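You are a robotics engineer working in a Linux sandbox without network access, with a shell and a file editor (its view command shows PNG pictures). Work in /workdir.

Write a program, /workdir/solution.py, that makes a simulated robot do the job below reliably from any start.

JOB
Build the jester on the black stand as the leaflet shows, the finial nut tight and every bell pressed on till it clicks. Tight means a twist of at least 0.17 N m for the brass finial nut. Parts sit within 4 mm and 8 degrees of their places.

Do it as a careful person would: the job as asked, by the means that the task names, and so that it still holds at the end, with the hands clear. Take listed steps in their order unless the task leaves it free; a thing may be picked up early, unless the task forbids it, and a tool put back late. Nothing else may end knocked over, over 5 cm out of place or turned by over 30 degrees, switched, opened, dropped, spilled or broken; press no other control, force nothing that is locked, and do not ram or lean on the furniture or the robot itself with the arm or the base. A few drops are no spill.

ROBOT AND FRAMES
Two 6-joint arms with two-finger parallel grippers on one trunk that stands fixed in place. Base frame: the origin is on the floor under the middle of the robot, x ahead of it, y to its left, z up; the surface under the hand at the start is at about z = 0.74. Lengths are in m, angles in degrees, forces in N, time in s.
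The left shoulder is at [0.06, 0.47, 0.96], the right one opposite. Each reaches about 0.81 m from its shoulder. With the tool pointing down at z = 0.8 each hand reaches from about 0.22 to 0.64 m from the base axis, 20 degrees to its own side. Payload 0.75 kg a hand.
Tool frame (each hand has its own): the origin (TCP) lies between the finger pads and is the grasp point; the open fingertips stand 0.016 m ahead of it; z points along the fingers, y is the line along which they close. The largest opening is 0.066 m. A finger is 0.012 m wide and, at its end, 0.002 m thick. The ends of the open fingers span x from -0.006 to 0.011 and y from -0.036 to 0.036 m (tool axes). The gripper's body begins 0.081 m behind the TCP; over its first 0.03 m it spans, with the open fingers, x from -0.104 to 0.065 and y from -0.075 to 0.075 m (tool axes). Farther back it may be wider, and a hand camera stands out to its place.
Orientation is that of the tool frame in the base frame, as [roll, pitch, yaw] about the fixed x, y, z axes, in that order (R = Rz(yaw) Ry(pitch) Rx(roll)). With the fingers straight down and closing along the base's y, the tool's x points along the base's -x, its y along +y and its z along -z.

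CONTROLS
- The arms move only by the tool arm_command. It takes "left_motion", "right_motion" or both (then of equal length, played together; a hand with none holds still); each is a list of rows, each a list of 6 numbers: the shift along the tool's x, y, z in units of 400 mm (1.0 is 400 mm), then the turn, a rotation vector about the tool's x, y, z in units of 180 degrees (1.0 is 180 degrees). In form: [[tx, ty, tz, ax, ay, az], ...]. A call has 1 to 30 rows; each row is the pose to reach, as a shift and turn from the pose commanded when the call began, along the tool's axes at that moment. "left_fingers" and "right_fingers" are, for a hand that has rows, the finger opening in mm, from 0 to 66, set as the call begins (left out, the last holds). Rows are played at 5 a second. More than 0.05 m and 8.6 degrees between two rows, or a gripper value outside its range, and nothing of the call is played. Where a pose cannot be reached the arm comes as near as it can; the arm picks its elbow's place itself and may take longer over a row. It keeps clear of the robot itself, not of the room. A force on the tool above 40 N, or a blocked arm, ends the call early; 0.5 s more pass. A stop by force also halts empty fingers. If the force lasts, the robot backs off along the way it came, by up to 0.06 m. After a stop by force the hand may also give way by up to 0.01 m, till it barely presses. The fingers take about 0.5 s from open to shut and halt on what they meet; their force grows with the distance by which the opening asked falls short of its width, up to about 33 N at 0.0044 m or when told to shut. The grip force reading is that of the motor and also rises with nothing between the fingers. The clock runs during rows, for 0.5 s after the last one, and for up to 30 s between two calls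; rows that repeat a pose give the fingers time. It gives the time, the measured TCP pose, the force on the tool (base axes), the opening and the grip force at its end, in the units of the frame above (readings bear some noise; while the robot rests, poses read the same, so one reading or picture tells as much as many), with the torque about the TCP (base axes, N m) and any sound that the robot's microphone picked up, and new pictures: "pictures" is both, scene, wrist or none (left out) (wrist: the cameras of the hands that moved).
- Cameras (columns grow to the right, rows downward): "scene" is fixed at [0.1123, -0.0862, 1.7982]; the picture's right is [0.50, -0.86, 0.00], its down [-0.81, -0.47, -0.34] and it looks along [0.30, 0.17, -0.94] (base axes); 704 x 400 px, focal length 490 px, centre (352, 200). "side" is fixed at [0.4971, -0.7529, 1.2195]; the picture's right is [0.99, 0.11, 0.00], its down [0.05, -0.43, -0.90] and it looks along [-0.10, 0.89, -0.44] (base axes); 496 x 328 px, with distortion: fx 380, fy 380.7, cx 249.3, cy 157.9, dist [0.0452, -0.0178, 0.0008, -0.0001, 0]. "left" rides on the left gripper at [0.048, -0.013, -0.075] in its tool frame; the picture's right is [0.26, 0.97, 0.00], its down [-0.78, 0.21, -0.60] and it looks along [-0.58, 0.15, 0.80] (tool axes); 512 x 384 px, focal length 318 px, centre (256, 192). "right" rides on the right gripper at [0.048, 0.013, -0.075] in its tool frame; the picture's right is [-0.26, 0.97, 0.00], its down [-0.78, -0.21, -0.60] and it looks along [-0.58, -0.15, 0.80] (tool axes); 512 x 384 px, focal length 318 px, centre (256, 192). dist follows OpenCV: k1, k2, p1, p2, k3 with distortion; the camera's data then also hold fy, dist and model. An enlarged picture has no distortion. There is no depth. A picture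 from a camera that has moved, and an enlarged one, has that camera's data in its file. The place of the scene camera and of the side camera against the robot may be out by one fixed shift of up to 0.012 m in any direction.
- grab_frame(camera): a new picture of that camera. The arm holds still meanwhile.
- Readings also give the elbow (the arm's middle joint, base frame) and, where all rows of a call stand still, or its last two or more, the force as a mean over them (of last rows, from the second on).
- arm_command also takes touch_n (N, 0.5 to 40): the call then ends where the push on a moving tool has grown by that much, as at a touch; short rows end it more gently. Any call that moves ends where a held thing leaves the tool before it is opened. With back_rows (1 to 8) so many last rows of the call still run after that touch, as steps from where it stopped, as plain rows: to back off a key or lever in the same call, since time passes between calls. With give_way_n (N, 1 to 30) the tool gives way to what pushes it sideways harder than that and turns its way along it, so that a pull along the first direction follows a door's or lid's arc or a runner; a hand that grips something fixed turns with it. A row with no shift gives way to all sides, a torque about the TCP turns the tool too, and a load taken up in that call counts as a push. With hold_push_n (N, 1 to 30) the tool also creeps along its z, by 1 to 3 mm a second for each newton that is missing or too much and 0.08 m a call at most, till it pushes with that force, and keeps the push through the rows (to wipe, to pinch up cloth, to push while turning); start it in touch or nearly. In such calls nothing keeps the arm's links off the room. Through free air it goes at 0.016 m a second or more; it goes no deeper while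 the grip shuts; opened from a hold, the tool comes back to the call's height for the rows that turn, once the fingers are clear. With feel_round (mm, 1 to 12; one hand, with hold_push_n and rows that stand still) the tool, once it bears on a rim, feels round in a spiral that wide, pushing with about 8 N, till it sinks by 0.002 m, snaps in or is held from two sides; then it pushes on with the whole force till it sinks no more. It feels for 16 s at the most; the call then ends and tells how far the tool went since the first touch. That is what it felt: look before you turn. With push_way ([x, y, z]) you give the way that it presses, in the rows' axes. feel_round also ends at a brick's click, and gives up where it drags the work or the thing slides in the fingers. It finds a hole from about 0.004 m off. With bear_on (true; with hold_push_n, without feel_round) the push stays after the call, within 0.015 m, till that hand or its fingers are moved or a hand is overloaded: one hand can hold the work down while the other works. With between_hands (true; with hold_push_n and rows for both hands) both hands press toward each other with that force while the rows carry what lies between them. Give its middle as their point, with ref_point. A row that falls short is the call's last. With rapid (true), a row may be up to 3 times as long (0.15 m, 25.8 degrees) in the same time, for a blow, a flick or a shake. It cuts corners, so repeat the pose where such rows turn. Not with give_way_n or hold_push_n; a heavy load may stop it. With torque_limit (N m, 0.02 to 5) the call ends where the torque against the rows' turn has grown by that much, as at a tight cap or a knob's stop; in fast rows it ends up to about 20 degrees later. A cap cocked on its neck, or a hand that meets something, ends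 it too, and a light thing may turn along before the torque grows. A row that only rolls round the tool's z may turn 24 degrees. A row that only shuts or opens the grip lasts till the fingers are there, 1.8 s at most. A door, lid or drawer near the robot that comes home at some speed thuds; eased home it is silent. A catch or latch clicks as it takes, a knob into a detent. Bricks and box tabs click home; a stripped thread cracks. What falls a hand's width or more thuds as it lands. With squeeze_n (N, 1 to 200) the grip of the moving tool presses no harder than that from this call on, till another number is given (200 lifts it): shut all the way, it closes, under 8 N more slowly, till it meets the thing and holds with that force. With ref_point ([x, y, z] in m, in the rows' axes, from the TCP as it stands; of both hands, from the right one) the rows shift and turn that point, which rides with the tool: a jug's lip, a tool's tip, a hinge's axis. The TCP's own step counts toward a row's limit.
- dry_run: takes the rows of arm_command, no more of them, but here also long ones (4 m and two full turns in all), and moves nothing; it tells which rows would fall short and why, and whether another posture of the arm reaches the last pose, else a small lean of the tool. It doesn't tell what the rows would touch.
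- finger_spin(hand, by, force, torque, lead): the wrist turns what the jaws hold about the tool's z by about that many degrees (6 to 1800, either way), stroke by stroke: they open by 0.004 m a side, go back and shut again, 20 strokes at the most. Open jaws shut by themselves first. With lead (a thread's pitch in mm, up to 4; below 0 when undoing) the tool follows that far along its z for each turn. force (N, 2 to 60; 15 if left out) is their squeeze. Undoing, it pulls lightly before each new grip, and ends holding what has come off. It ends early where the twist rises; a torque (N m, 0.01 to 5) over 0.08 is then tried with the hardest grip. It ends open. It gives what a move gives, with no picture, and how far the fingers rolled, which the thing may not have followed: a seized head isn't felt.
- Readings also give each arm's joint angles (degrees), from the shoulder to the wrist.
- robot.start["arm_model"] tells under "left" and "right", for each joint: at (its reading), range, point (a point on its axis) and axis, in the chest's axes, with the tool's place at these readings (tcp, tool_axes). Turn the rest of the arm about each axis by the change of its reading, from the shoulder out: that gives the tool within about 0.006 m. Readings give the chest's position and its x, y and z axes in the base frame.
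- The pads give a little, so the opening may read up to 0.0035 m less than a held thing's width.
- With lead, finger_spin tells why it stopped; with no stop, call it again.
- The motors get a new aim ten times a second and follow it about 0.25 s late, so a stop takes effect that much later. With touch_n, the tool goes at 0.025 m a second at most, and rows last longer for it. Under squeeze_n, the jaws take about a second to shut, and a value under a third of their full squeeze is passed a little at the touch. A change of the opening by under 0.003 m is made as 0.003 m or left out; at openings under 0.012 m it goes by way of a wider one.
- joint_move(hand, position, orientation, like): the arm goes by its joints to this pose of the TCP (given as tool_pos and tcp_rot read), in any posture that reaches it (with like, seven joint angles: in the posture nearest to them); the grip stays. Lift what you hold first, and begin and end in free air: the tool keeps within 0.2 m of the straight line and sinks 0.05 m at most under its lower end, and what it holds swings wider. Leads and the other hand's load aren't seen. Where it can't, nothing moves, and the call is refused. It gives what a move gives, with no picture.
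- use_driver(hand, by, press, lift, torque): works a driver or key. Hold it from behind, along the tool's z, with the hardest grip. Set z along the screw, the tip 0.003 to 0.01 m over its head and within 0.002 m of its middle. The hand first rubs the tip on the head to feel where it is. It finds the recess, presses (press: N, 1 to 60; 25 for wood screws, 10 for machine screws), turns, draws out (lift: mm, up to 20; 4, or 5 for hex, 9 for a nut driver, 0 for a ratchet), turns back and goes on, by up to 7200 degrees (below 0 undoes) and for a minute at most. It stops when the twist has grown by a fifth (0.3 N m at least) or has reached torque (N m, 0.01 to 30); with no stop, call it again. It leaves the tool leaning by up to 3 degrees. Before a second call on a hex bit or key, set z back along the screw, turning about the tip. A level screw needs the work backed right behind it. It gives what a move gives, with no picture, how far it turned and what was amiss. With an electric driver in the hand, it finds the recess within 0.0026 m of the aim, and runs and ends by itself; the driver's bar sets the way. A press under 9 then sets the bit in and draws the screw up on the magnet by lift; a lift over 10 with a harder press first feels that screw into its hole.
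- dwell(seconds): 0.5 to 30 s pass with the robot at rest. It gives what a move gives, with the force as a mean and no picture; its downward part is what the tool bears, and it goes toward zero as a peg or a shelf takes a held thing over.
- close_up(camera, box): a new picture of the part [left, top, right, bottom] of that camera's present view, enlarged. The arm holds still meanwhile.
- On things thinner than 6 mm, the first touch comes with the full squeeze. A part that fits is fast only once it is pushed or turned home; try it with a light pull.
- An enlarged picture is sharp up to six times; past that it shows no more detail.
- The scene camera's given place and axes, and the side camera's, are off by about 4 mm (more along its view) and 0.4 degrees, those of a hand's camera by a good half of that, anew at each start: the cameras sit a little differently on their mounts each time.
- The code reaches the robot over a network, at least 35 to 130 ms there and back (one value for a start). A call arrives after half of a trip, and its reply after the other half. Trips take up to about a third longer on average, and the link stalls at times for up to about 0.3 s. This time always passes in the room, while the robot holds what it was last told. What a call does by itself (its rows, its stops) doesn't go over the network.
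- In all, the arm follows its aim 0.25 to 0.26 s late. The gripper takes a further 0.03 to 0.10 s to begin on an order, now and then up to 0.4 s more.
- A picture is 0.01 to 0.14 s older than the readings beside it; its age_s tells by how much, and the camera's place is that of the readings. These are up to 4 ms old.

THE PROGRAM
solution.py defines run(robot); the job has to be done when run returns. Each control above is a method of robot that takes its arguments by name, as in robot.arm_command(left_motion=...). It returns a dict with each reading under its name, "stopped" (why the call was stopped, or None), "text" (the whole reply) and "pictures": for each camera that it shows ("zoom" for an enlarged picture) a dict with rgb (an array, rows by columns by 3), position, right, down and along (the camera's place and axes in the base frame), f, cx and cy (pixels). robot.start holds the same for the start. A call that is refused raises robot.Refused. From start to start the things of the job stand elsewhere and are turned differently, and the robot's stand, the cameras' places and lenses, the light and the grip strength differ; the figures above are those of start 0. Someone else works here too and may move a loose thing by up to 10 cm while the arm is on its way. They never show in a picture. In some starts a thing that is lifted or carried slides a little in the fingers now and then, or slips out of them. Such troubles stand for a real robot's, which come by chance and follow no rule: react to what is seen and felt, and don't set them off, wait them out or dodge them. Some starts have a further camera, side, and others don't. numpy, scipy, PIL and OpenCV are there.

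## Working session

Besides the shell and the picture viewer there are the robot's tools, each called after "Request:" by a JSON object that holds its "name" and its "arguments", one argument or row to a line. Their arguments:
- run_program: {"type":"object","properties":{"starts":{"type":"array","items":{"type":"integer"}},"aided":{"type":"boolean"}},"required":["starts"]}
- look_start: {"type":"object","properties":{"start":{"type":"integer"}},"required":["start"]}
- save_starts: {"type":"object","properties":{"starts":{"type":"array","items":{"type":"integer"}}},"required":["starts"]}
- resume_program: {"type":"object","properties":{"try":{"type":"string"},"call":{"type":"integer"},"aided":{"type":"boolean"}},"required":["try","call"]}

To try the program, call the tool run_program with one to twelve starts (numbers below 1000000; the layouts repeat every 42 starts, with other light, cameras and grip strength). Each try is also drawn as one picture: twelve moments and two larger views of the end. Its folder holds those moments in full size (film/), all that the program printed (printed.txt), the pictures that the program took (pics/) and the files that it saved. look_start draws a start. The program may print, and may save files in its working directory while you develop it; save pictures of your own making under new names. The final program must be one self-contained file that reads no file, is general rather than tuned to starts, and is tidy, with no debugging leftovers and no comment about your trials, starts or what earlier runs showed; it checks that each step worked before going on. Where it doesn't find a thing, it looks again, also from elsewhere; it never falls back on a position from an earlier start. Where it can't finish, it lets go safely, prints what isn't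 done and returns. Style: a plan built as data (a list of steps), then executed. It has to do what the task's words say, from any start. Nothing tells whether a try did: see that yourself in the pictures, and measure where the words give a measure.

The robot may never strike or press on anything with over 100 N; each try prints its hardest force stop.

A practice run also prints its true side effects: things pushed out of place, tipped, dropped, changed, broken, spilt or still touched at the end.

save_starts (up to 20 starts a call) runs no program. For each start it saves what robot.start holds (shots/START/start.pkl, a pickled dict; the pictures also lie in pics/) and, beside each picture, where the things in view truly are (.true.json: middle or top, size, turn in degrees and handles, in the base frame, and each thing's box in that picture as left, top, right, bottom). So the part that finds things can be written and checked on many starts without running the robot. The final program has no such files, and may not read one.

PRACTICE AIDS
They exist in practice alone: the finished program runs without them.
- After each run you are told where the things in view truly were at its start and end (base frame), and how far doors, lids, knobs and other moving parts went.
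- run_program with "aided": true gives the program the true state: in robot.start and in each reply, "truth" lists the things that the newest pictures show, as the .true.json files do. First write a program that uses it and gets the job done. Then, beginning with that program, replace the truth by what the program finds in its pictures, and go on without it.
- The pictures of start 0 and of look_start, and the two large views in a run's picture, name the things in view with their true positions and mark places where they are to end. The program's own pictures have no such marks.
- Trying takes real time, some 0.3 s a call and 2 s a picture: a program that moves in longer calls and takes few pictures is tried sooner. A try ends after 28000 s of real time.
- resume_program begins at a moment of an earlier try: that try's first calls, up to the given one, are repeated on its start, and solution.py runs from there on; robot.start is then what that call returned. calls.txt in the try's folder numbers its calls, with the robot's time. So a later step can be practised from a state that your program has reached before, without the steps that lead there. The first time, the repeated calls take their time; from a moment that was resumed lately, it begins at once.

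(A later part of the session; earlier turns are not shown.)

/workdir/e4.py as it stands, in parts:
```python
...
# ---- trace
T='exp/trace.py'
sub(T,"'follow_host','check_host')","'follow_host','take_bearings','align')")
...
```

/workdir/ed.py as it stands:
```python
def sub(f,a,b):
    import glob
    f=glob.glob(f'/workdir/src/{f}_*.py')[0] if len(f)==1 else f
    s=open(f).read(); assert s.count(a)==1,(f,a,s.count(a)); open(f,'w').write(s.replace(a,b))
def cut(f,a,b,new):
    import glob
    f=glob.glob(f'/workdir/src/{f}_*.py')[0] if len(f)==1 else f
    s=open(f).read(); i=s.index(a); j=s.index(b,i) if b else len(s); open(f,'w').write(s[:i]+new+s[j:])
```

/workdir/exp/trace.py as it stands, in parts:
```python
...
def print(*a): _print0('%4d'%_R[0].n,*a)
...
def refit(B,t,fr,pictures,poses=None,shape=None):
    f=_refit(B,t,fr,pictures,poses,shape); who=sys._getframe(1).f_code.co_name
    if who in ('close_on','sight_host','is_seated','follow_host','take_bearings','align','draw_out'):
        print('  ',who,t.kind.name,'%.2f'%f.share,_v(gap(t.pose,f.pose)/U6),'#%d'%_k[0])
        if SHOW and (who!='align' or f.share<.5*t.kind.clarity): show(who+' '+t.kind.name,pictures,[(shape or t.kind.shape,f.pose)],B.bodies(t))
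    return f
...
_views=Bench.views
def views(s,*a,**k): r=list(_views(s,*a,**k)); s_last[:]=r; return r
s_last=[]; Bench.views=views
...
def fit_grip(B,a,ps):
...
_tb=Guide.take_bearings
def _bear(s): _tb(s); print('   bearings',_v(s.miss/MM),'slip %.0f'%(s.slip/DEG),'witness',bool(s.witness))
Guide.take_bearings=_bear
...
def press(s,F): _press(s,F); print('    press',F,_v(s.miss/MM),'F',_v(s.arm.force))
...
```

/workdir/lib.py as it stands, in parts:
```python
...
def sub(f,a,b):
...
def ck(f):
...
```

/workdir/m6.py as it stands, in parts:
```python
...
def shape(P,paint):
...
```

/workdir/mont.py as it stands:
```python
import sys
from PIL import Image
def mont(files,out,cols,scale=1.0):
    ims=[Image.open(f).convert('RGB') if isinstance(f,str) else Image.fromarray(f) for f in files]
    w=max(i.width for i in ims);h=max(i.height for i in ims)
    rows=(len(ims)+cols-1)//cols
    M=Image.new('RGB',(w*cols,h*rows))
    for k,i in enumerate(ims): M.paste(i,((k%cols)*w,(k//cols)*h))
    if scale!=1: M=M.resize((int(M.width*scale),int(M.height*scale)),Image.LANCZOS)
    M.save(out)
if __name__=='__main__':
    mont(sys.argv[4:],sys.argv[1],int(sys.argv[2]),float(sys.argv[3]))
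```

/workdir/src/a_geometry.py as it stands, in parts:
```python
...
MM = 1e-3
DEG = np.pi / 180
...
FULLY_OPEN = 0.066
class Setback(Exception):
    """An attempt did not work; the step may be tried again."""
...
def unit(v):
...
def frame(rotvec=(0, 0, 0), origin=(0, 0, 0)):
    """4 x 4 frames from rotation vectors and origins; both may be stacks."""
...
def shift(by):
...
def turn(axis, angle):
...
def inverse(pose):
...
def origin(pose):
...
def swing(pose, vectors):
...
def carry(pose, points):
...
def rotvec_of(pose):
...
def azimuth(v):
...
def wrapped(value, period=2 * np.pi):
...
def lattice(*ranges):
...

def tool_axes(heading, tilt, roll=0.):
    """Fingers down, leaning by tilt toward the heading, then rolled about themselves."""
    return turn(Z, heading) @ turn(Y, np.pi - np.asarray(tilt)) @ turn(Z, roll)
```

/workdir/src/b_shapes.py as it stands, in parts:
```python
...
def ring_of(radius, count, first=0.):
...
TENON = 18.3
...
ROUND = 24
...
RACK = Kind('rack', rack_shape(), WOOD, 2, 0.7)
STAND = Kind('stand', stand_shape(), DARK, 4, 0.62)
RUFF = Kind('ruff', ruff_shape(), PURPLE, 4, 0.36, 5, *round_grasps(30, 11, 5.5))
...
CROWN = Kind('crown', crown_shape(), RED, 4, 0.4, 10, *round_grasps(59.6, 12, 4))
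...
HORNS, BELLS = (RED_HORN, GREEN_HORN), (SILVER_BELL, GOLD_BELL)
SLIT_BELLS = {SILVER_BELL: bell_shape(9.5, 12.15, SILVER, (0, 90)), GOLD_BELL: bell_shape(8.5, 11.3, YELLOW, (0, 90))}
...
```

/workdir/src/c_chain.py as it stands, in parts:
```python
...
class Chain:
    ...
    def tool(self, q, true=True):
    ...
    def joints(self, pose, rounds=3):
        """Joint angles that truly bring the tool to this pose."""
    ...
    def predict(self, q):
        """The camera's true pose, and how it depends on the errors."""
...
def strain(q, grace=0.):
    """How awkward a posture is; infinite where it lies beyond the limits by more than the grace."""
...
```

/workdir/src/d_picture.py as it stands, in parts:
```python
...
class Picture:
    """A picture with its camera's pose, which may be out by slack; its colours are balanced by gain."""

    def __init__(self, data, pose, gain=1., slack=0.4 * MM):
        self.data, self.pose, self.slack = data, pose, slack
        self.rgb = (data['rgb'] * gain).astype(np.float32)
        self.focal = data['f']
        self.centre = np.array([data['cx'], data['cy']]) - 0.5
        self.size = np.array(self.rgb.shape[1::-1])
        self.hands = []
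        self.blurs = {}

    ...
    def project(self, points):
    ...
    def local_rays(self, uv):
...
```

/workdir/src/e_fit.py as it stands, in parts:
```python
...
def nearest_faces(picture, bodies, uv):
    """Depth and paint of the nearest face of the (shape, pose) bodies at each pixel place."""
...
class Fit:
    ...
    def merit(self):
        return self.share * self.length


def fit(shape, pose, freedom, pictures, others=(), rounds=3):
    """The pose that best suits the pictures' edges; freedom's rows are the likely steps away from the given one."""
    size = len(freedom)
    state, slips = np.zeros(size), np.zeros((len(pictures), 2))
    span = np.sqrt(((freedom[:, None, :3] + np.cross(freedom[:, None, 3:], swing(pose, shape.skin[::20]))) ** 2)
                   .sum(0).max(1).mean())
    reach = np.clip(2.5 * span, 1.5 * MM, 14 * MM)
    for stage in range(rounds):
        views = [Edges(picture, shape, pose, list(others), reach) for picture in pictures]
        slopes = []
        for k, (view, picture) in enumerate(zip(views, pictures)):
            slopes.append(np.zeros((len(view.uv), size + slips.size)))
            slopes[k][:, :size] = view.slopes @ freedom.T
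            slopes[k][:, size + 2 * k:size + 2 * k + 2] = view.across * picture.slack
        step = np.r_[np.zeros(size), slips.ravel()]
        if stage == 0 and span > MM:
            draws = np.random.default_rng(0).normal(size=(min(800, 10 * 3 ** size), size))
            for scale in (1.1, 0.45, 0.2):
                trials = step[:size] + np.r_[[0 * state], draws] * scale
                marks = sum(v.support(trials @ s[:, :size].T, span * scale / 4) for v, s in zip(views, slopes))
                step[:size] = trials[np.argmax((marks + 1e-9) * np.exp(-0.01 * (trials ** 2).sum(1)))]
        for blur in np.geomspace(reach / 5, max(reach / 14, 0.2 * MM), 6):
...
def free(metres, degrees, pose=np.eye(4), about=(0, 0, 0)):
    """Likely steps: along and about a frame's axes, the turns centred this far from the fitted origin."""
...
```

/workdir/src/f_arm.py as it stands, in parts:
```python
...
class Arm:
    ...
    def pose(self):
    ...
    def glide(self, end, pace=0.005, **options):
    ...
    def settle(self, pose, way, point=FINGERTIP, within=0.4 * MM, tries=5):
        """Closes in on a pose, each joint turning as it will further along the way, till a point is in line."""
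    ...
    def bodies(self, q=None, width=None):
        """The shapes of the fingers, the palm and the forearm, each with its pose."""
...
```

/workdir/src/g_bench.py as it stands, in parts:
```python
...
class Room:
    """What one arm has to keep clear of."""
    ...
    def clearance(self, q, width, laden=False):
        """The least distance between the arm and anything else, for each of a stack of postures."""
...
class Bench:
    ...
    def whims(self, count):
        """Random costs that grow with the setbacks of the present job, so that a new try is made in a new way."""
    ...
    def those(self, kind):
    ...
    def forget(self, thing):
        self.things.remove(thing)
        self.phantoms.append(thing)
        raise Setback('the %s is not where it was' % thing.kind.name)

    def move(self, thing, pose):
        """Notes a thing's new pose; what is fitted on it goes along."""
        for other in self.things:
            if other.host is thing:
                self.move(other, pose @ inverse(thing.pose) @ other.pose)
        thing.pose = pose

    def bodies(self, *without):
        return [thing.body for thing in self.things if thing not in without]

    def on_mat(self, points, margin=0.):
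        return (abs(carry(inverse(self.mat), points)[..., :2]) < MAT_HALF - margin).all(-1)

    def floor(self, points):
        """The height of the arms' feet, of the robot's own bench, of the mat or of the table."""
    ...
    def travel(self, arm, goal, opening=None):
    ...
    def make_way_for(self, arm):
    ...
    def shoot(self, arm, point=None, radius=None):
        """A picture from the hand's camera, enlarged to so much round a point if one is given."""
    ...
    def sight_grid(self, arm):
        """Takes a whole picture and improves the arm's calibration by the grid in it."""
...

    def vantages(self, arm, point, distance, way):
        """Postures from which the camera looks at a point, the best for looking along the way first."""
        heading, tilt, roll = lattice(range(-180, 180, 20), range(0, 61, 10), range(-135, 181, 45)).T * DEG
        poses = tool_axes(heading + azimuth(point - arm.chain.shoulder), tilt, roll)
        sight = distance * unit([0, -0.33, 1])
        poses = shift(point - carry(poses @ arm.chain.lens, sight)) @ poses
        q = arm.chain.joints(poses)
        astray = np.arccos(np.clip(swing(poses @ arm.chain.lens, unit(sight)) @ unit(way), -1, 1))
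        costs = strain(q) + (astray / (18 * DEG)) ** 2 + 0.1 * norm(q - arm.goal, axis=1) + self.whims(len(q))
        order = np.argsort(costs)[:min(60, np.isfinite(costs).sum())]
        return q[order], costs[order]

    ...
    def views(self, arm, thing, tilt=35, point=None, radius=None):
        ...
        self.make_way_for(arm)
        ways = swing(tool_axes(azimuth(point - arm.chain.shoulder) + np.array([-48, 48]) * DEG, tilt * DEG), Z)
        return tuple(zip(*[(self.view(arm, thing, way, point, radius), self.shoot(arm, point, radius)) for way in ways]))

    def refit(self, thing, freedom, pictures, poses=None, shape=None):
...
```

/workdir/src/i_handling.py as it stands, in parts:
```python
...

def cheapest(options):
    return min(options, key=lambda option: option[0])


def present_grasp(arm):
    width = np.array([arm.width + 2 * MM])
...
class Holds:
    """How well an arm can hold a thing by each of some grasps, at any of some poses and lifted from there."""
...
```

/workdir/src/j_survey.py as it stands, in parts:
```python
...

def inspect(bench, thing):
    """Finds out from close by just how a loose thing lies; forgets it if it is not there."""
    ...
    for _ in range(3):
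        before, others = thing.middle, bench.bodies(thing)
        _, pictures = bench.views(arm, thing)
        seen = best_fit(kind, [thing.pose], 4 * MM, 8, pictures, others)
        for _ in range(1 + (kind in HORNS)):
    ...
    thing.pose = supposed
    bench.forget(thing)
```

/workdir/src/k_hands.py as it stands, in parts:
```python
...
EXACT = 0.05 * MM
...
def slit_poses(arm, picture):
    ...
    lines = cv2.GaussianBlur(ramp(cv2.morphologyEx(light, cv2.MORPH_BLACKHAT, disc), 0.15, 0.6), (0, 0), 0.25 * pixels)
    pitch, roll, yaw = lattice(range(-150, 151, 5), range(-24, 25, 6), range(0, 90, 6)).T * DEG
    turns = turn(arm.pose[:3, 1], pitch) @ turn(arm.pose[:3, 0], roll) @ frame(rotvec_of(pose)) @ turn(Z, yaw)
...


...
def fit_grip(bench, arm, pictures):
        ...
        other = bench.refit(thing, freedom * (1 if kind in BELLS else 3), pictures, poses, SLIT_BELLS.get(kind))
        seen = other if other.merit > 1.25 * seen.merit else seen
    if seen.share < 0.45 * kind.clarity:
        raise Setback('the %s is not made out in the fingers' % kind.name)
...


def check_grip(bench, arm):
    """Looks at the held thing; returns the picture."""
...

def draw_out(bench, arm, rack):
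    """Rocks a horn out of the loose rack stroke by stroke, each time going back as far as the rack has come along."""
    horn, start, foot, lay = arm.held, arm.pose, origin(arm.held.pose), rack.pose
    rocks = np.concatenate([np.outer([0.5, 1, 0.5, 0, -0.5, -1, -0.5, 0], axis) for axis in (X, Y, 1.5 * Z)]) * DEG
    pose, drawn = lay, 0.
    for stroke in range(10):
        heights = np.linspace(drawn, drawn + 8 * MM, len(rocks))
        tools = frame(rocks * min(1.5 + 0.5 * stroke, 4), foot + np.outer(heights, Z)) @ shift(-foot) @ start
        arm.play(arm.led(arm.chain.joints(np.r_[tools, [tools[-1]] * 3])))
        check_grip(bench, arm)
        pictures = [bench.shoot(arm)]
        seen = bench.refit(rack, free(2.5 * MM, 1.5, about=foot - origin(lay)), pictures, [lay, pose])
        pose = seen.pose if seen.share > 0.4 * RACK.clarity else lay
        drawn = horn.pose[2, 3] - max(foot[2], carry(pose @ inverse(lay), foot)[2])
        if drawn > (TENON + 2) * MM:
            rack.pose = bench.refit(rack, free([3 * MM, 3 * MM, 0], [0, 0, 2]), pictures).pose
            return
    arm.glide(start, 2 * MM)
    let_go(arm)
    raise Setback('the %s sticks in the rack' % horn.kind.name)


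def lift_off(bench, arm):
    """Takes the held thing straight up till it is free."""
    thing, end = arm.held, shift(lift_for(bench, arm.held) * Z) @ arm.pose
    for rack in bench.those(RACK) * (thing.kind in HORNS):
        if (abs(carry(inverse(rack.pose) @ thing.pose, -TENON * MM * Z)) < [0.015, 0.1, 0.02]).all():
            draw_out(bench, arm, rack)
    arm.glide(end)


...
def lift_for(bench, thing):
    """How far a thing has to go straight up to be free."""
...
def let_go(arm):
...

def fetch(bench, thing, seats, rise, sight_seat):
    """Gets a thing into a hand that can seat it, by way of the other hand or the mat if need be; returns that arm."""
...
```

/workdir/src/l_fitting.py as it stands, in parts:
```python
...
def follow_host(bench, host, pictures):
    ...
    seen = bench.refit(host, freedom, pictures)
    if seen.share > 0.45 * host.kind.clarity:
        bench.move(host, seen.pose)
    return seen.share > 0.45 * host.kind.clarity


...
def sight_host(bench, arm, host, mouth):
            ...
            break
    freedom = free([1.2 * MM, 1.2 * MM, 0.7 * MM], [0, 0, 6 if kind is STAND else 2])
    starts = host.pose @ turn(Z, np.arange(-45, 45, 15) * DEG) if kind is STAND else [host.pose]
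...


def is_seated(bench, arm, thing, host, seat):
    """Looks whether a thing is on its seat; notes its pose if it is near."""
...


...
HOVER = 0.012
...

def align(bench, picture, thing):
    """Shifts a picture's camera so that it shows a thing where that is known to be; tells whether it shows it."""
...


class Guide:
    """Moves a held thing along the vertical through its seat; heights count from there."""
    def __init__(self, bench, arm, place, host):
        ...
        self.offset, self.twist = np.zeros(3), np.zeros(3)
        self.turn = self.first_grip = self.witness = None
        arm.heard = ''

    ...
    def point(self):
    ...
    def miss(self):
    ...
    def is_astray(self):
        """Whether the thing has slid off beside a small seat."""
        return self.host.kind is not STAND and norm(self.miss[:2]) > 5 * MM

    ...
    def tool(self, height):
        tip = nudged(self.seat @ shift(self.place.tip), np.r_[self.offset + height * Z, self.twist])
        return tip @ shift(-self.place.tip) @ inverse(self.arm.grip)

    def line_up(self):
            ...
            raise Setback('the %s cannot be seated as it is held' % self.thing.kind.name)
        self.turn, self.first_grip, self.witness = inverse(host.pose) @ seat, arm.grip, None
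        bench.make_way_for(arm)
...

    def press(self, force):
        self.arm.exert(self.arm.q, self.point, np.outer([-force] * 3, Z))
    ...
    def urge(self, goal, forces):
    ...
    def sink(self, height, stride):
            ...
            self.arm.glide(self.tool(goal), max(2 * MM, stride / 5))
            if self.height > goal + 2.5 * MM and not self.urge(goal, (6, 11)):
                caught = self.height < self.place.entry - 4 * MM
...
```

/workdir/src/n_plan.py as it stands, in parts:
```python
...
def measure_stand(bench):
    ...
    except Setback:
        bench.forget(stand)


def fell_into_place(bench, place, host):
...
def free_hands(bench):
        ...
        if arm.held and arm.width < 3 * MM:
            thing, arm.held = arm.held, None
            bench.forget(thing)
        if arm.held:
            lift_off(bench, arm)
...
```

```bash
cd /workdir && cat exp/dev0.py mock.py lib.py; cat src/c_chain.py; ls runs | tail -30
```

```text
import re,pickle,builtins,time,os,traceback
from PIL import Image
np.set_printoptions(linewidth=200,suppress=True,precision=2)
_lf=open('log.txt','w')
def print(*a): builtins.print(*a,file=_lf,flush=True)
def fmt(T): return np.r_[origin(T)/MM,Rotation.from_matrix(T[:3,:3]).as_euler('xyz',degrees=True)]
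U6=np.array([MM]*3+[DEG]*3)
class Spy:
    def __init__(s,r): s.r=r; s.n=0; s.truth=[]; s.start=r.start; s.Refused=r.Refused
    def __getattr__(s,k):
        def f(**a):
            s.n+=1; o=getattr(s.r,k)(**a); s.truth=o.get('truth') or s.truth
            for l in o['text'].split('\n'):
                if re.search('heard|sound|click|thud|crack|stopped|left the|slip',l,re.I): print('   >>',s.n,l[:200])
            return o
        return f
_k=[0]
def show(name,pics,bodies,others=()):
    ims=[]
    for pic in pics:
        im=np.clip(pic.rgb,0,255).astype(np.uint8).copy()
        for i,(sh,po) in enumerate(bodies):
            e=Edges(pic,sh,po,list(others)+[b for j,b in enumerate(bodies) if j!=i],1.2*MM)
            b,m=e.pulls(np.zeros(len(e.uv)),0.25*MM)
            for (u,v),w in zip(e.uv,b): cv2.circle(im,(int(u*16),int(v*16)),14,(0,255,0) if w>.3 else (255,0,255),-1,cv2.LINE_AA,4)
        cv2.putText(im,f'{_k[0]} {name}',(4,18),0,.6,(255,255,0),2); ims.append(cv2.resize(im,(512,384)))
    Image.fromarray(np.hstack(ims)).save(f'x{_k[0]:03d}_{name.split()[0]}.jpg',quality=90); _k[0]+=1
class _P(pickle.Pickler):
    def persistent_id(s,o):
        if isinstance(o,Spy): return 'robot'
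        if isinstance(o,(Kind,Shape,type)):
            for k,v in globals().items():
                if v is o: return k
def save(obj,robot,name):
    with open(f'ck_{robot.n:04d}{"s"*(name=="setback")}.pkl','wb') as f: _P(f).dump((obj,robot.start,robot.n))
    print('CHECKPOINT',robot.n,name)
def restore(robot):
    import glob
    t=robot.start['t']
    for f in sorted(glob.glob('/workdir/runs/*/ck_*.pkl'),key=os.path.getmtime,reverse=True):
        if RESUME in f:
            class U(pickle.Unpickler):
                def persistent_load(s,k): return robot if k=='robot' else globals()[k]
            obj,robot.start,robot.n=U(open(f,'rb')).load(); return obj
from lib import *
import lib,traceback
G=lib.__dict__
class Mock:
    class Refused(Exception): pass
    def __init__(s,B): s.B=B; s.start=B.robot.start; s.n=0; s.w=.02
    def reply(s):
        s.n+=1; return {'stopped':None}
    def pic(s,camera,key,box=None):
        s.n+=1; a=s.B.arms[camera=='right']; d=dict(s.start['pictures'][camera]); T=a.chain.tool(a.q,true=False)@a.chain.mount
        d.update(right=T[:3,0],down=T[:3,1],along=T[:3,2],position=T[:3,3]); return {'pictures':{key:d}}
    def grab_frame(s,camera): return s.pic(camera,camera)
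    def close_up(s,camera,box): return s.pic(camera,'zoom')
def play(s,aims,opening=None,**o):
    R=s.robot; R.n+=1; aims=s.paced([s.aim]+list(aims),.045,8*DEG); assert np.isfinite(aims).all(); s.aim=aims[-1]; s.q=s.aim-s.lag
    if opening is not None: s.width=min(max(opening,R.w*(opening==0)),.066)
    if s.held: s.held.pose=s.pose@s.grip
    if sys._getframe(2).f_code.co_name=='press_bell' and sys._getframe(2).f_locals['force']>10: s.heard='snap'
Arm.play=play; Arm.take_aim=lambda s:s.robot.reply()
G['fit']=lambda sh,p,*a,**k: Fit(p,np.eye(6),.7,.1)
G['best_fit']=lambda k,ps,*a: Fit(ps[0],np.eye(6),.7,.1)
G['look_alikes']=lambda k,p:[p]
G['locate_on_grid']=lambda *a:None
G['slit_poses']=lambda a,p:[a.pose@a.grip]
def wrap(n,f):
    o=G[n]
    def g(*a,**k): f(*a); return o(*a,**k)
    G[n]=g
def co(B,a,t,g,*x): B.robot.w=g.width-.002; T=t.pose@g.frame; print('\n ',a.side[0],t.kind.name,'lean %.0f'%(np.arccos(-T[2,2])/DEG),end='',flush=True)
wrap('close_on',co); wrap('set_down',lambda *a:print(' SET DOWN',end='')); wrap('hand_over',lambda *a:print(" PASS",end=""))
_tb=Guide.take_bearings
def tb(s):
    _tb(s)
    if s.height>.01:
        m=carry(s.host.pose,s.place.mouth); v=m-origin(s.arm.pose@s.arm.chain.lens); print(' put lean %.0f'%(np.arccos(-s.arm.pose[2,2])/DEG),end='')
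        if s.witness: w=m-origin(s.witness.pose@s.witness.chain.lens); print(' witness az %.0f el %.0f d %.2f'%(abs(wrapped(azimuth(v)-azimuth(w)))/DEG,np.arcsin(-unit(w)[2])/DEG,norm(w)),end='')
Guide.take_bearings=tb
_t=Turner.turn
def tt(s,a,p):
    r=_t(s,a,p)
    if np.size(a)>1: s.nut.pose=shift(-LEAD*np.ptp(a)*Z)@s.nut.pose
    return .3*(p>5)
Turner.turn=tt
def lk(s): return s.nut.pose[2,3]-s.crown.pose[2,3]-.022,0
Turner.look=lk
def fs(B,p): G['follow_face'](B,p) if 0 else None
G['follow_stand']=fs; G['survey']=G['measure_stand']=lambda B:None
import q5,q6
for k in ('Holds','Meeting','best_grasp'): setattr(q5,k,G[k])
_sd=G['set_down']
def sd(B,a,*x):
    t=a.held; _sd(B,a,*x); print(' at',(t.middle/MM).round(),q5.opts(B,t,x[0].poses,x[0].rise) if x and t.kind in HORNS else '',end='')
G['set_down']=sd
_ri=Setback.__init__
def si(s,*a):
    _ri(s,*a); print('\n    [',' < '.join(f'{f.name}:{f.lineno}' for f in traceback.extract_stack()[-2:-8:-1] if f.name!='g'),']',end='')
Setback.__init__=si
def go(B):
    R=Mock(B); B.robot=R; B.dice=np.random.default_rng(0); B.setbacks=0
    for a in B.arms: a.robot=R
    if os.environ.get('TIP'):
        for t in B.things:
            if t.kind in BELLS: t.pose=shift(np.r_[t.middle[:2],MAT_Z+.0095])@turn(Z,B.dice.random()*6.28)@turn(X,float(os.environ['TIP'])*DEG)@shift(-t.kind.shape.middle)
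    G['Bench']=type('B',(),{'__new__':lambda c,r:B,'park':Bench.park}); t0=time.time(); G['run'](R); print('\ncalls',R.n,'%.0fs'%(time.time()-t0)); G['Bench']=Bench
if __name__=='__main__':
    for f in sys.argv[1:]: print('=====',f); go(ck(f))
import glob,pickle,sys,time,os
for _f in sorted(glob.glob('/workdir/src/?_*.py')): exec(compile(open(_f).read(),_f,'exec'))
from mont import mont
from plot import panel
from PIL import Image
np.set_printoptions(linewidth=200,suppress=True,precision=2)
def load(f): return pickle.load(open(f,'rb'))
def readpose(r,h): return frame(Rotation.from_euler('xyz',r[h+'_tcp_rot'],degrees=True).as_rotvec(),r[h+'_tool_pos'])
def overlay(pic,bodies,others=(),scale=1,gain=1.):
    im=np.clip(pic.rgb*gain,0,255).astype(np.uint8).copy()
    if scale!=1: im=cv2.resize(im,None,fx=scale,fy=scale,interpolation=cv2.INTER_CUBIC)
    for i,(sh,po) in enumerate(bodies):
        e=Edges(pic,sh,po,list(others)+[b for j,b in enumerate(bodies) if j!=i],1.2*MM)
        b,m=e.pulls(np.zeros(len(e.uv)),0.25*MM)
        for (u,v),w in zip(e.uv,b):
            cv2.circle(im,(int(((u+.5)*scale-.5)*16),int(((v+.5)*scale-.5)*16)),14,(0,255,0) if w>.3 else (255,0,255),-1,cv2.LINE_AA,4)
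    return im
def fmt(T): return np.r_[origin(T)/MM,Rotation.from_matrix(T[:3,:3]).as_euler('xyz',degrees=True)]
def sub(f,a,b):
    s=open(f).read(); assert a in s,(f,a); open(f,'w').write(s.replace(a,b))
class Dummy: pass
def ck(f):
    robot=Dummy()
    class U(pickle.Unpickler):
        def persistent_load(s,k): return robot if k=='robot' else globals()[k]
    obj,robot.start,robot.n=U(open(glob.glob(f)[0],'rb')).load(); return obj
def survey_data(n):
    B,out,ds=ck(f'/workdir/runs/017_start{n}/ck_*'); pics=[]
    for side,q,q2,d in out:
        a=B.arms[side=='right']; a.q=q; B.other(a).q=q2
        p=Picture(d,a.pose@a.chain.lens,a.gain); p.hands=a.bodies()[:2]+B.other(a).bodies(); pics.append(p)
    return B,pics
STARTS=[0,1,2,4,7,9,10,12,14,16,17]
def view_data(n):
    B,out=ck(sorted(glob.glob(f'/workdir/runs/018_start{n}/ck_*'))[-1]); res=[]
    for i,g,ps in out:
        for p in ps: p.rgb=(p.data['rgb']*g).astype(np.float32)
        res.append((B.things[i],ps[:2],ps[2:]))
    return B,res
VS=[1,2,7,9,12,16,19]
import json
def run_pics(B,run,lo,hi):
    out=[]
    for f in sorted(glob.glob(f'/workdir/runs/{run}/pics/*_*.png')):
        b=os.path.basename(f)[:-4]; k,side=int(b.split('_')[0]),b.split('_')[1]
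        if lo<=k<=hi and side in ('left','right'):
            d=json.load(open(f[:-4]+'.json')); d['rgb']=np.array(Image.open(f).convert('RGB')); a=B.arms[side=='right']
            q=a.chain.read_joints(stated_pose(d)@inverse(a.chain.mount)); p=Picture(d,a.chain.predict(q)[0],a.gain); p.hands=a.bodies(q,.066)[:2]+B.other(a).bodies(); p.k=k; out.append(p)
    return out
def pic_file(run,call):
    L=[l.split() for l in open(f'/workdir/runs/{run}/calls.txt')]; ks=[int(l[0]) for l in L if l[3] in('grab_frame','close_up')]
    fs=sorted(glob.glob(f'/workdir/runs/{run}/pics/*.png'),key=lambda f:int(os.path.basename(f).split('_')[0]))
    return fs[ks.index(max(k for k in ks if k<=call))-len(ks)]
def pic_at(B,a,run,call):
    f=pic_file(run,call); d=json.load(open(f[:-4]+'.json')); d['rgb']=np.array(Image.open(f).convert('RGB'))
    a.q=a.chain.read_joints(stated_pose(d)@inverse(a.chain.mount)); p=Picture(d,a.pose@a.chain.lens,a.gain); p.hands=a.bodies()[:2]; return p


# ---------------------------------------------------------------- kinematics

JOINT_AXES = np.array([Z, Y, Y, X, Y, X])
TOOL_AXES = axes(-Z, Y, X, np.zeros(3))
JOINT_LIMITS = np.array([[-170, -95, 22, -165, 14, -168], [170, 67, 170, 165, 121, 168]]) * DEG
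GRACE = 3 * DEG


class Chain:
    """An arm's geometry: as its motors read it, and as it truly is once calibrated."""

    def __init__(self, model, chest, mount):
        points = np.array(model['point'])
        self.shoulder = points[1] + chest
        self.upper, self.fore = norm(points[3] - points[1]), norm(points[5] - points[3])
        self.hand = norm(model['tcp'] - points[5])
        rise = points[3] - points[1]
        self.crook = np.arctan2(dot(np.cross(Z, rise), model['axis'][1]), rise[2]) - model['at'][1] * DEG
        self.links = np.array([shift(self.shoulder), np.eye(4),
                               shift(carry(turn(Y, self.crook), self.upper * Z)) @ turn(Y, -np.pi / 2),
                               shift(self.fore * X), np.eye(4), np.eye(4)])
        self.last_link = shift(self.hand * X) @ TOOL_AXES
        self.mount = self.true_mount = mount
        self.assume(np.zeros((7, 6)))
        doubt = np.tile([1 * MM] * 3 + [0.15 * DEG] * 3, (7, 1))
        doubt[:6, 3:] += JOINT_AXES * np.array([[1], [1], [1], [3], [3], [4]]) * DEG
        doubt[0] = [15 * MM, 15 * MM, 5 * MM, 0.5 * DEG, 0.5 * DEG, 1.5 * DEG]
        doubt[6] = [2.5 * MM] * 3 + [0.25 * DEG] * 3
        self.doubt = doubt.ravel()
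        self.covariance = np.diag(self.doubt ** 2)

    def assume(self, errors):
        """Takes these shifts and turns of the six links and of the camera for the true ones."""
        flaws = frame(errors[:, 3:], errors[:, :3])
        self.errors, self.true_links, self.lens = errors, self.links @ flaws[:6], self.true_mount @ flaws[6]

    def fix_camera(self, mount):
        self.true_mount = mount
        self.doubt[-6:] = [0.4 * MM] * 3 + [0.1 * DEG] * 3
        self.assume(np.r_[self.errors[:6], np.zeros((1, 6))])

    def frames(self, q, true=True):
        """The frame before each joint, then the tool's."""
        out, pose = [], np.eye(4)
        turns = frame(q[..., None] * JOINT_AXES)
        for k, link in enumerate(self.true_links if true else self.links):
            out.append(pose @ link)
            pose = out[k] @ turns[..., k, :, :]
        return out + [pose @ self.last_link]

    def tool(self, q, true=True):
        return self.frames(q, true)[6]

    def jacobian(self, q, point=(0, 0, 0)):
        """Shift and turn, for each joint, of a point that rides with the tool."""
        frames = self.frames(q)
        ways = np.array([swing(f, axis) for f, axis in zip(frames, JOINT_AXES)])
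        arms = carry(frames[6], point) - origin(np.array(frames[:6]))
        return np.vstack([np.cross(ways, arms).T, ways.T])

    def read_joints(self, pose):
        """Joint angles at which the motors read this tool pose; elbow up and wrist bent down."""
        wrist = origin(pose) - self.hand * pose[..., :3, 2] - self.shoulder
        far = norm(wrist, axis=-1)
        bend = np.arccos(np.clip((far ** 2 - self.upper ** 2 - self.fore ** 2) / (2 * self.upper * self.fore), -1, 1))
        lean = np.arccos(wrist[..., 2] / far) - np.arctan2(self.fore * np.sin(bend),
                                                           self.upper + self.fore * np.cos(bend))
        waist = azimuth(wrist)
        r = turn(Y, np.pi / 2 - lean - bend) @ turn(Z, -waist) @ pose @ TOOL_AXES.T
        return np.stack([waist, lean - self.crook, bend + self.crook, np.arctan2(r[..., 1, 0], -r[..., 2, 0]),
                         np.arccos(np.clip(r[..., 0, 0], -1, 1)), np.arctan2(r[..., 0, 1], r[..., 0, 2])], -1)

    def joints(self, pose, rounds=3):
        """Joint angles that truly bring the tool to this pose."""
        q = self.read_joints(pose)
        for _ in range(rounds):
            q = self.read_joints(pose @ inverse(self.tool(q)) @ self.tool(q, true=False))
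        return q

    def predict(self, q):
        """The camera's true pose, and how it depends on the errors."""
        frames = self.frames(q)
        camera = frames[6] @ self.lens
        blocks = []
        for f in frames[:6] + [camera]:
            ways = np.broadcast_to(swing(f, np.eye(3)), camera[..., :3, :3].shape)
            blocks.append(np.block([[ways, 0 * ways], [np.cross(ways, origin(camera - f)[..., None, :]), ways]]))
        return camera, np.concatenate(blocks, -2).swapaxes(-1, -2)

    def calibrate(self, sightings):
        """Fits the errors to (joint angles, camera pose seen, its covariance); returns each one's misfit."""
        q, seen, covariances = map(np.array, zip(*sightings))
        weights = np.linalg.inv(covariances + READING_NOISE)
        for wariness in (0, 0, 0.05, 0.05):
            cameras, slopes = self.predict(q)
            offs = gap(cameras, seen)
            misfits = np.einsum('ni,nij,nj->n', offs, weights, offs)
            weighted = slopes.swapaxes(1, 2) @ weights / (1 + wariness * misfits)[:, None, None]
            self.covariance = np.linalg.inv(np.diag(self.doubt ** -2.) + (weighted @ slopes).sum(0))
            pull = np.einsum('nij,nj->i', weighted, offs) - self.errors.ravel() / self.doubt ** 2
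            self.assume(self.errors + (self.covariance @ pull).reshape(7, 6))
        return misfits


READING_NOISE = spread(0.25 * MM, 0.05)


def leeway(q):
    """How far the nearest joint is from its limit."""
    return np.minimum(q - JOINT_LIMITS[0], JOINT_LIMITS[1] - q).min(-1)


def strain(q, grace=0.):
    """How awkward a posture is; infinite where it lies beyond the limits by more than the grace."""
    cost = (42 * DEG / q[..., 2]) ** 5 + (q[..., 3] / 1.6) ** 2 + (q[..., 5] / 2.8) ** 2 + np.exp(-leeway(q) / (12 * DEG))
    return np.where(leeway(q) > -grace, cost, np.inf)
034_start1
034_start4
034_start5
034_start6
035_start4
035_start5
036_start0
036_start1
036_start10
036_start11
036_start2
036_start3
036_start4
036_start5
036_start6
036_start7
036_start8
036_start9
037_start0
037_start12
037_start13
037_start14
037_start15
037_start16
037_start4
037_start43
037_start48
037_start5
037_start50
037_start7
```

```bash
cd /workdir && rm -rf src_037 && cp -r src src_037 && cat > e5.py <<'EOF'
from ed import *
# depth slip per picture
sub('d','''    """A picture with its camera's pose, which may be out by slack; its colours are balanced by gain."""
''','''    """A picture with its camera's pose, which may be out by slack sideways and by doubt along its sight."""
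''')
sub('d','''        self.data, self.pose, self.slack = data, pose, slack
''','''        self.data, self.pose, self.slack, self.doubt = data, pose, slack, 0.
''')
sub('e','''np.zeros((len(pictures), 2))''','''np.zeros((len(pictures), 3))''')
sub('e','''            slopes.append(np.zeros((len(view.uv), size + slips.size)))
''','''            doubt = picture.doubt * swing(picture.pose, picture.local_rays(picture.size / 2))
            slopes.append(np.zeros((len(view.uv), size + slips.size)))
''')
sub('e','''size + 2 * k:size + 2 * k + 2] = view.across * picture.slack''','''size + 3 * k:size + 3 * k + 3] = np.c_[view.across * picture.slack, view.slopes[:, :3] @ doubt]''')
sub('e','''        return self.share * self.length
''','''        return self.share * self.length

    def or_else(self, other, factor):
        """This fit, unless the other is better by the factor."""
        return other if other.merit > factor * self.merit else self
''')
# bench
sub('g','''        self.phantoms.append(thing)
        raise Setback('the %s is not where it was' % thing.kind.name)
''','''        self.phantoms.append(thing)
''')
sub('g','''        thing.pose = pose

''','''        thing.pose = pose

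    def follow(self, thing, pose):
        """Notes a built thing's new pose; if it is on the post, the stand has gone along."""
        if thing.host and thing.host.kind is STAND:
            self.move(thing.host, shift(origin(pose - thing.pose) * [1, 1, 0]) @ thing.host.pose)
        self.move(thing, pose)

''')
cut('g','    def vantages(','    def views(','''    def postures(self, arm, point, distance, ways):
        """Postures from which the camera looks at a point, the best for looking along one of the ways first."""
        heading, tilt, roll = lattice(range(-180, 180, 20), range(0, 61, 10), range(-135, 181, 45)).T * DEG
        poses = tool_axes(heading + azimuth(point - arm.chain.shoulder), tilt, roll)
        sight = distance * unit([0, -0.33, 1])
        poses = shift(point - carry(poses @ arm.chain.lens, sight)) @ poses
        q = arm.chain.joints(poses)
        agreement = swing(poses @ arm.chain.lens, unit(sight)) @ np.reshape(ways, (-1, 3)).T
        astray = np.arccos(np.clip(agreement.max(1), -1, 1))
        costs = strain(q) + (astray / (18 * DEG)) ** 2 + 0.1 * norm(q - arm.goal, axis=1) + self.whims(len(q))
        order = np.argsort(costs)[:min(60, np.isfinite(costs).sum())]
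        return q[order], costs[order]

    def vantage(self, arm, things, ways, point, radius):
        """A free posture from which the camera sees so much of some things round a point."""
        probes = np.concatenate([carry(thing.pose, thing.kind.shape.skin) for thing in things])
        probes = probes[norm(probes - point, axis=1) < radius]
        probes = probes[::len(probes) // 40 + 1]
        room, margin, options = Room(self, arm), 0.028 if self.other(arm).held else 0.012, []
        screens = self.bodies(*things) + self.other(arm).bodies()
        for farther in (0, 0.05, 0.11):
            for q, cost in zip(*self.postures(arm, point, 0.14 + radius + farther, ways)):
                cost += 12 * farther
                if options and cost > min(option[0] for option in options):
                    break
                if room.clearance(q, FULLY_OPEN) > margin:
                    camera = Picture(self.robot.start['pictures'][arm.side], arm.chain.predict(q)[0])
                    depths = nearest_faces(camera, screens, camera.project(probes))[0]
                    options.append((cost + 15 * np.mean(depths < carry(inverse(camera.pose), probes)[:, 2] - 0.01), q))
        if not options:
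            raise Setback('the %s camera cannot get a view of the %s' % (arm.side, things[0].kind.name))
        return cheapest(options)[1]

    def view(self, arm, posture):
        """Goes to a posture and takes a whole picture."""
        self.travel(arm, posture, FULLY_OPEN)
        return self.sight_grid(arm)

''')
sub('g','''        return tuple(zip(*[(self.view(arm, thing, way, point, radius), self.shoot(arm, point, radius)) for way in ways]))
''','''        return tuple(zip(*[(self.view(arm, self.vantage(arm, [thing], way, point, radius)), self.shoot(arm, point, radius))
                           for way in ways]))
''')
sub('i','''def cheapest(options):
    return min(options, key=lambda option: option[0])


''','')
sub('a','''def tool_axes(''','''def cheapest(options):
    return min(options, key=lambda option: option[0])


def tool_axes(''')
# survey
sub('j','''        before, others = thing.middle, bench.bodies(thing)
        _, pictures = bench.views(arm, thing)
''','''        whole, pictures = bench.views(arm, thing)
        for rack in bench.those(RACK):
            if (abs(carry(inverse(rack.pose), thing.middle)) < [0.11, 0.17, 0.1]).all():
                follow_rack(bench, rack, whole)
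        before, others = thing.middle, bench.bodies(thing)
''')
sub('j','''def inspect(bench, thing):''','''def follow_rack(bench, rack, pictures):
    seen = bench.refit(rack, free([4 * MM, 4 * MM, 0], [0, 0, 2.5]), pictures)
    if seen.share > 0.4 * RACK.clarity and seen.length > 0.06:
        rack.pose = seen.pose


def inspect(bench, thing):''')
sub('j','''    bench.forget(thing)
''','''    bench.forget(thing)
    raise Setback('the %s is not where it was' % kind.name)
''')
sub('n','''        bench.forget(stand)
''','''        bench.forget(stand)
        raise
''')
sub('n','''            thing, arm.held = arm.held, None
            bench.forget(thing)
''','''            bench.forget(arm.held)
            arm.held = None
''')
# hands
sub('k','range(0, 90, 6)).T * DEG','range(-42, 43, 6)).T * DEG')
sub('k','''        seen = other if other.merit > 1.25 * seen.merit else seen
''','''        seen = seen.or_else(other, 1.25)
''')
cut('k','def draw_out(','def lift_off(','''def draw_out(bench, arm, rack):
    """Draws a horn upright out of the loose rack; where that comes along, it goes back and tries at a slight lean."""
    horn, start = arm.held, arm.pose

    def look():
        check_grip(bench, arm)
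        seen = bench.refit(rack, free(2.5 * MM, 1.5, about=tenon - origin(rack.pose)), [bench.shoot(arm)])
        return carry(seen.pose @ inverse(rack.pose), tenon)[2] if seen.share > 0.4 * RACK.clarity else np.nan

    def go(height):
        arm.glide(frame(lean, tenon + height * Z) @ upright @ inverse(arm.grip), 2 * MM)

    tenon = carry(horn.pose, -TENON / 2 * MM * Z)
    rest, leans = look(), itertools.cycle(np.r_[[0 * Z], np.c_[ring_of(2.5 * DEG, 4), [0] * 4]])
    tenon, upright = carry(horn.pose, -TENON / 2 * MM * Z), turn(Z, azimuth(horn.pose[:3, 0])) @ shift(TENON / 2 * MM * Z)
    lean, drawn = next(leans), 0.
    for _ in range(10):
        go(drawn + 8 * MM)
        if look() > rest + 3 * MM:
            lean = next(leans)
            go(max(drawn - 2 * MM, 0))
        drawn = horn.pose[2, 3] - tenon[2] - TENON / 2 * MM
        if drawn > (TENON + 2) * MM:
            return follow_rack(bench, rack, [bench.shoot(arm)])
    arm.glide(start, 2 * MM)
    let_go(arm)
    raise Setback('the %s sticks in the rack' % horn.kind.name)


''')
sub('k','''def fetch(bench''','''def any_holds(bench, thing):
    """The ways in which either hand might pick a thing up, be it awkwardly."""
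    return [Holds(bench, arm, thing, grasps, thing.pose, lift_for(bench, thing))
            for arm in bench.arms for grasps in (thing.kind.grasps, thing.kind.makeshifts)]


def fetch(bench''')
# fitting
sub('l','''    if seen.share > 0.45 * host.kind.clarity:
        bench.move(host, seen.pose)
''','''    if seen.share > 0.45 * host.kind.clarity:
        bench.follow(host, seen.pose)
''')
cut('l','''    freedom = free([1.2 * MM, 1.2 * MM, 0.7 * MM], [0, 0, 6 if''','def is_seated','''    seen = bench.refit(host, free([1.2 * MM, 1.2 * MM, 0.7 * MM], [0, 0, 2]), close)
    if kind in (STAND, CROWN):
        starts = host.pose @ turn(Z, np.arange(-40, 41, 10) * DEG)
        seen = seen.or_else(bench.refit(host, free([1.5 * MM, 1.5 * MM, 0.7 * MM], [0, 0, 5]), close, starts), 1.05)
    if seen.share < 0.4 * kind.clarity:
        raise Setback('the %s is not where it was' % kind.name)
    bench.follow(host, seen.pose)


''')
cut('l','def align(','class Guide','''def align(bench, picture, thing, least):
    """Shifts a picture's camera so that it shows a thing where that is known to be; tells whether it shows it."""
    picture.slack, picture.doubt = EXACT, 3 * MM
    seen = bench.refit(thing, free([2 * MM, 2 * MM, 0], 0, picture.pose), [picture], shape=SLIT_BELLS.get(thing.kind))
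    picture.pose = shift(origin(thing.pose - seen.pose)) @ picture.pose
    return seen.share > least * thing.kind.clarity and seen.length > 0.015


''')
sub('l','''        self.turn = self.first_grip = self.witness = None
''','''        self.turn, self.first_grip, self.vantages = None, None, []
''')
sub('l','norm(self.miss[:2]) > 5 * MM','norm(self.miss[:2]) > 10 * MM')
sub('l','''        return tip @ shift(-self.place.tip) @ inverse(self.arm.grip)
''','''        spin = rotvec_of(inverse(self.arm.grip) @ self.first_grip)[2] * (self.thing.kind.symmetry == ROUND)
        return tip @ shift(-self.place.tip) @ inverse(self.arm.grip @ turn(Z, spin))
''')
cut('l','''        self.turn, self.first_grip, self.witness = inverse''','    def press(self','''        self.turn, self.first_grip = inverse(host.pose) @ seat, arm.grip
        bench.make_way_for(arm)
        bench.travel(arm, arm.chain.joints(self.tool(place.rise)))
        arm.settle(self.tool(place.entry + HOVER), -Z, self.point, 0.8 * MM)
        self.choose_vantages()
        self.take_bearings()

    def choose_vantages(self):
        """Finds postures from which the other hand's camera sees a small seat from new sides."""
        other, mouth = self.bench.other(self.arm), carry(self.host.pose, self.place.mouth)
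        self.vantages, camera = [], self.arm.pose @ self.arm.chain.lens
        with contextlib.suppress(Setback):
            for aside in (90, 65)[:(self.host.kind is not STAND) + (self.thing.kind in HORNS)]:
                ways = swing(tool_axes(azimuth(mouth - origin(camera)) + np.array([-aside, aside]) * DEG, 59 * DEG), Z)
                self.vantages.append(self.bench.vantage(other, [self.host, self.thing], ways, mouth + 8 * MM * Z, 0.018))
                camera = other.chain.predict(self.vantages[-1])[0]

    def side_views(self):
        """The other hand's pictures of the seat that show the thing too."""
        other, pictures = self.bench.other(self.arm), []
        for posture in sorted(self.vantages, key=lambda q: norm(q - other.goal)):
            with contextlib.suppress(NoWay):
                if norm(posture - other.goal) > DEG:
                    self.bench.view(other, posture)
                pictures.append(self.bench.shoot(other, carry(self.host.pose, self.place.mouth) + HOVER * Z, 0.03))
        return [picture for picture in pictures if align(self.bench, picture, self.thing, 0.3)]

    def take_bearings(self):
        """Sees how the thing sits in the fingers, and just where its seat is from there."""
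        bench, arm, host = self.bench, self.arm, self.host
        mouth, held = carry(host.pose, self.place.mouth), check_grip(bench, arm)
        pictures = [bench.shoot(arm) if host.kind is STAND else bench.shoot(arm, mouth, 0.022)]
        pictures[0].slack = EXACT
        sides = self.side_views()
        if sides:
            for side in sides:
                side.slack = MM
            fit_grip(bench, arm, [held] + sides)
            pictures += [side for side in sides if align(bench, side, self.thing, 0.4)]
        seen = bench.refit(host, free([1.2 * MM, 1.2 * MM, 0.9 * MM], [0, 0, 1]), pictures)
        if host.kind is RUFF:
            starts = shift(np.outer([-8, -4, 0, 4], MM * Z)) @ host.pose
            freedom = free([MM, MM, 2 * MM], 2, about=mouth - origin(host.pose))
            seen = seen.or_else(bench.refit(host, freedom, pictures, starts), 1.5)
        if host.kind is CROWN:
            starts = host.pose @ turn(Z, np.arange(-16, 17, 8) * DEG)
            seen = seen.or_else(bench.refit(host, free([3 * MM, 3 * MM, MM], [0, 0, 4]), pictures, starts), 1.1)
        if seen.share > 0.5 * host.kind.clarity and host.kind is not STAND:
            bench.follow(host, seen.pose)
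        elif seen.share < 0.25 * host.kind.clarity and seen.length > 0.05 * seen.share:
            raise Setback('the %s has moved' % host.kind.name)

''')
sub('l','not self.urge(goal, (6, 11)):','not self.urge(goal, (5, 8) if self.thing.kind in HORNS else (6, 11)):')
sub('exp/trace.py',"'witness',bool(s.witness))","'vantages',len(s.vantages))")
sub('exp/trace.py',"'align','draw_out')","'align','look','follow_rack')")
sub('mock.py','if s.witness: w=m-origin(s.witness.pose@s.witness.chain.lens);','for q in s.vantages: w=m-origin(s.bench.other(s.arm).chain.predict(q)[0]);')
sub('mock.py',"%(abs(wrapped(azimuth(v)-azimuth(w)))/DEG","%(wrapped(azimuth(v)-azimuth(w))/DEG")
EOF
python3 e5.py && cat > q8.py <<'EOF'
from lib import *
for f in sorted(glob.glob('runs/03[67]_start*/ck_00[67]?.pkl')):
    B=ck(f); S=B.those(STAND)[0]; out=[]
    for t in B.things:
        if t is S or t.kind.grasps is None: continue
        d=norm(carry(t.pose,t.kind.shape.skin)[:,:2]-S.pose[:2,3],axis=1).min()
        if d<.105: out.append('%s %.0f'%(t.kind.name,d/MM))
    print(f.split('/')[1],(S.pose[:2,3]/MM).round(),out)
EOF
python3 q8.py
```

```text
036_start0 [478. 128.] []
036_start1 [506. -34.] ['red horn 67']
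036_start10 [418. 122.] ['gold bell 103']
036_start11 [472.  72.] []
036_start2 [529.  72.] []
036_start3 [413.  71.] ['silver bell 104']
036_start4 [416. -82.] ['silver bell 105']
036_start5 [445. 119.] ['red horn 104']
036_start6 [388.  78.] ['silver bell 95']
036_start7 [458. 100.] []
036_start8 [452. -36.] []
036_start9 [488.  67.] ['ruff 104']
037_start0 [478. 128.] []
037_start12 [467.  84.] []
037_start13 [395.  88.] ['green horn 93']
037_start14 [454.  46.] []
037_start15 [448.  88.] []
037_start16 [458. 180.] []
037_start4 [416. -82.] ['silver bell 105']
037_start43 [487. -26.] ['red horn 69']
037_start48 [376.  78.] ['silver bell 95']
037_start5 [445. 119.] ['red horn 104']
037_start50 [464. -33.] []
037_start7 [458. 100.] []
```

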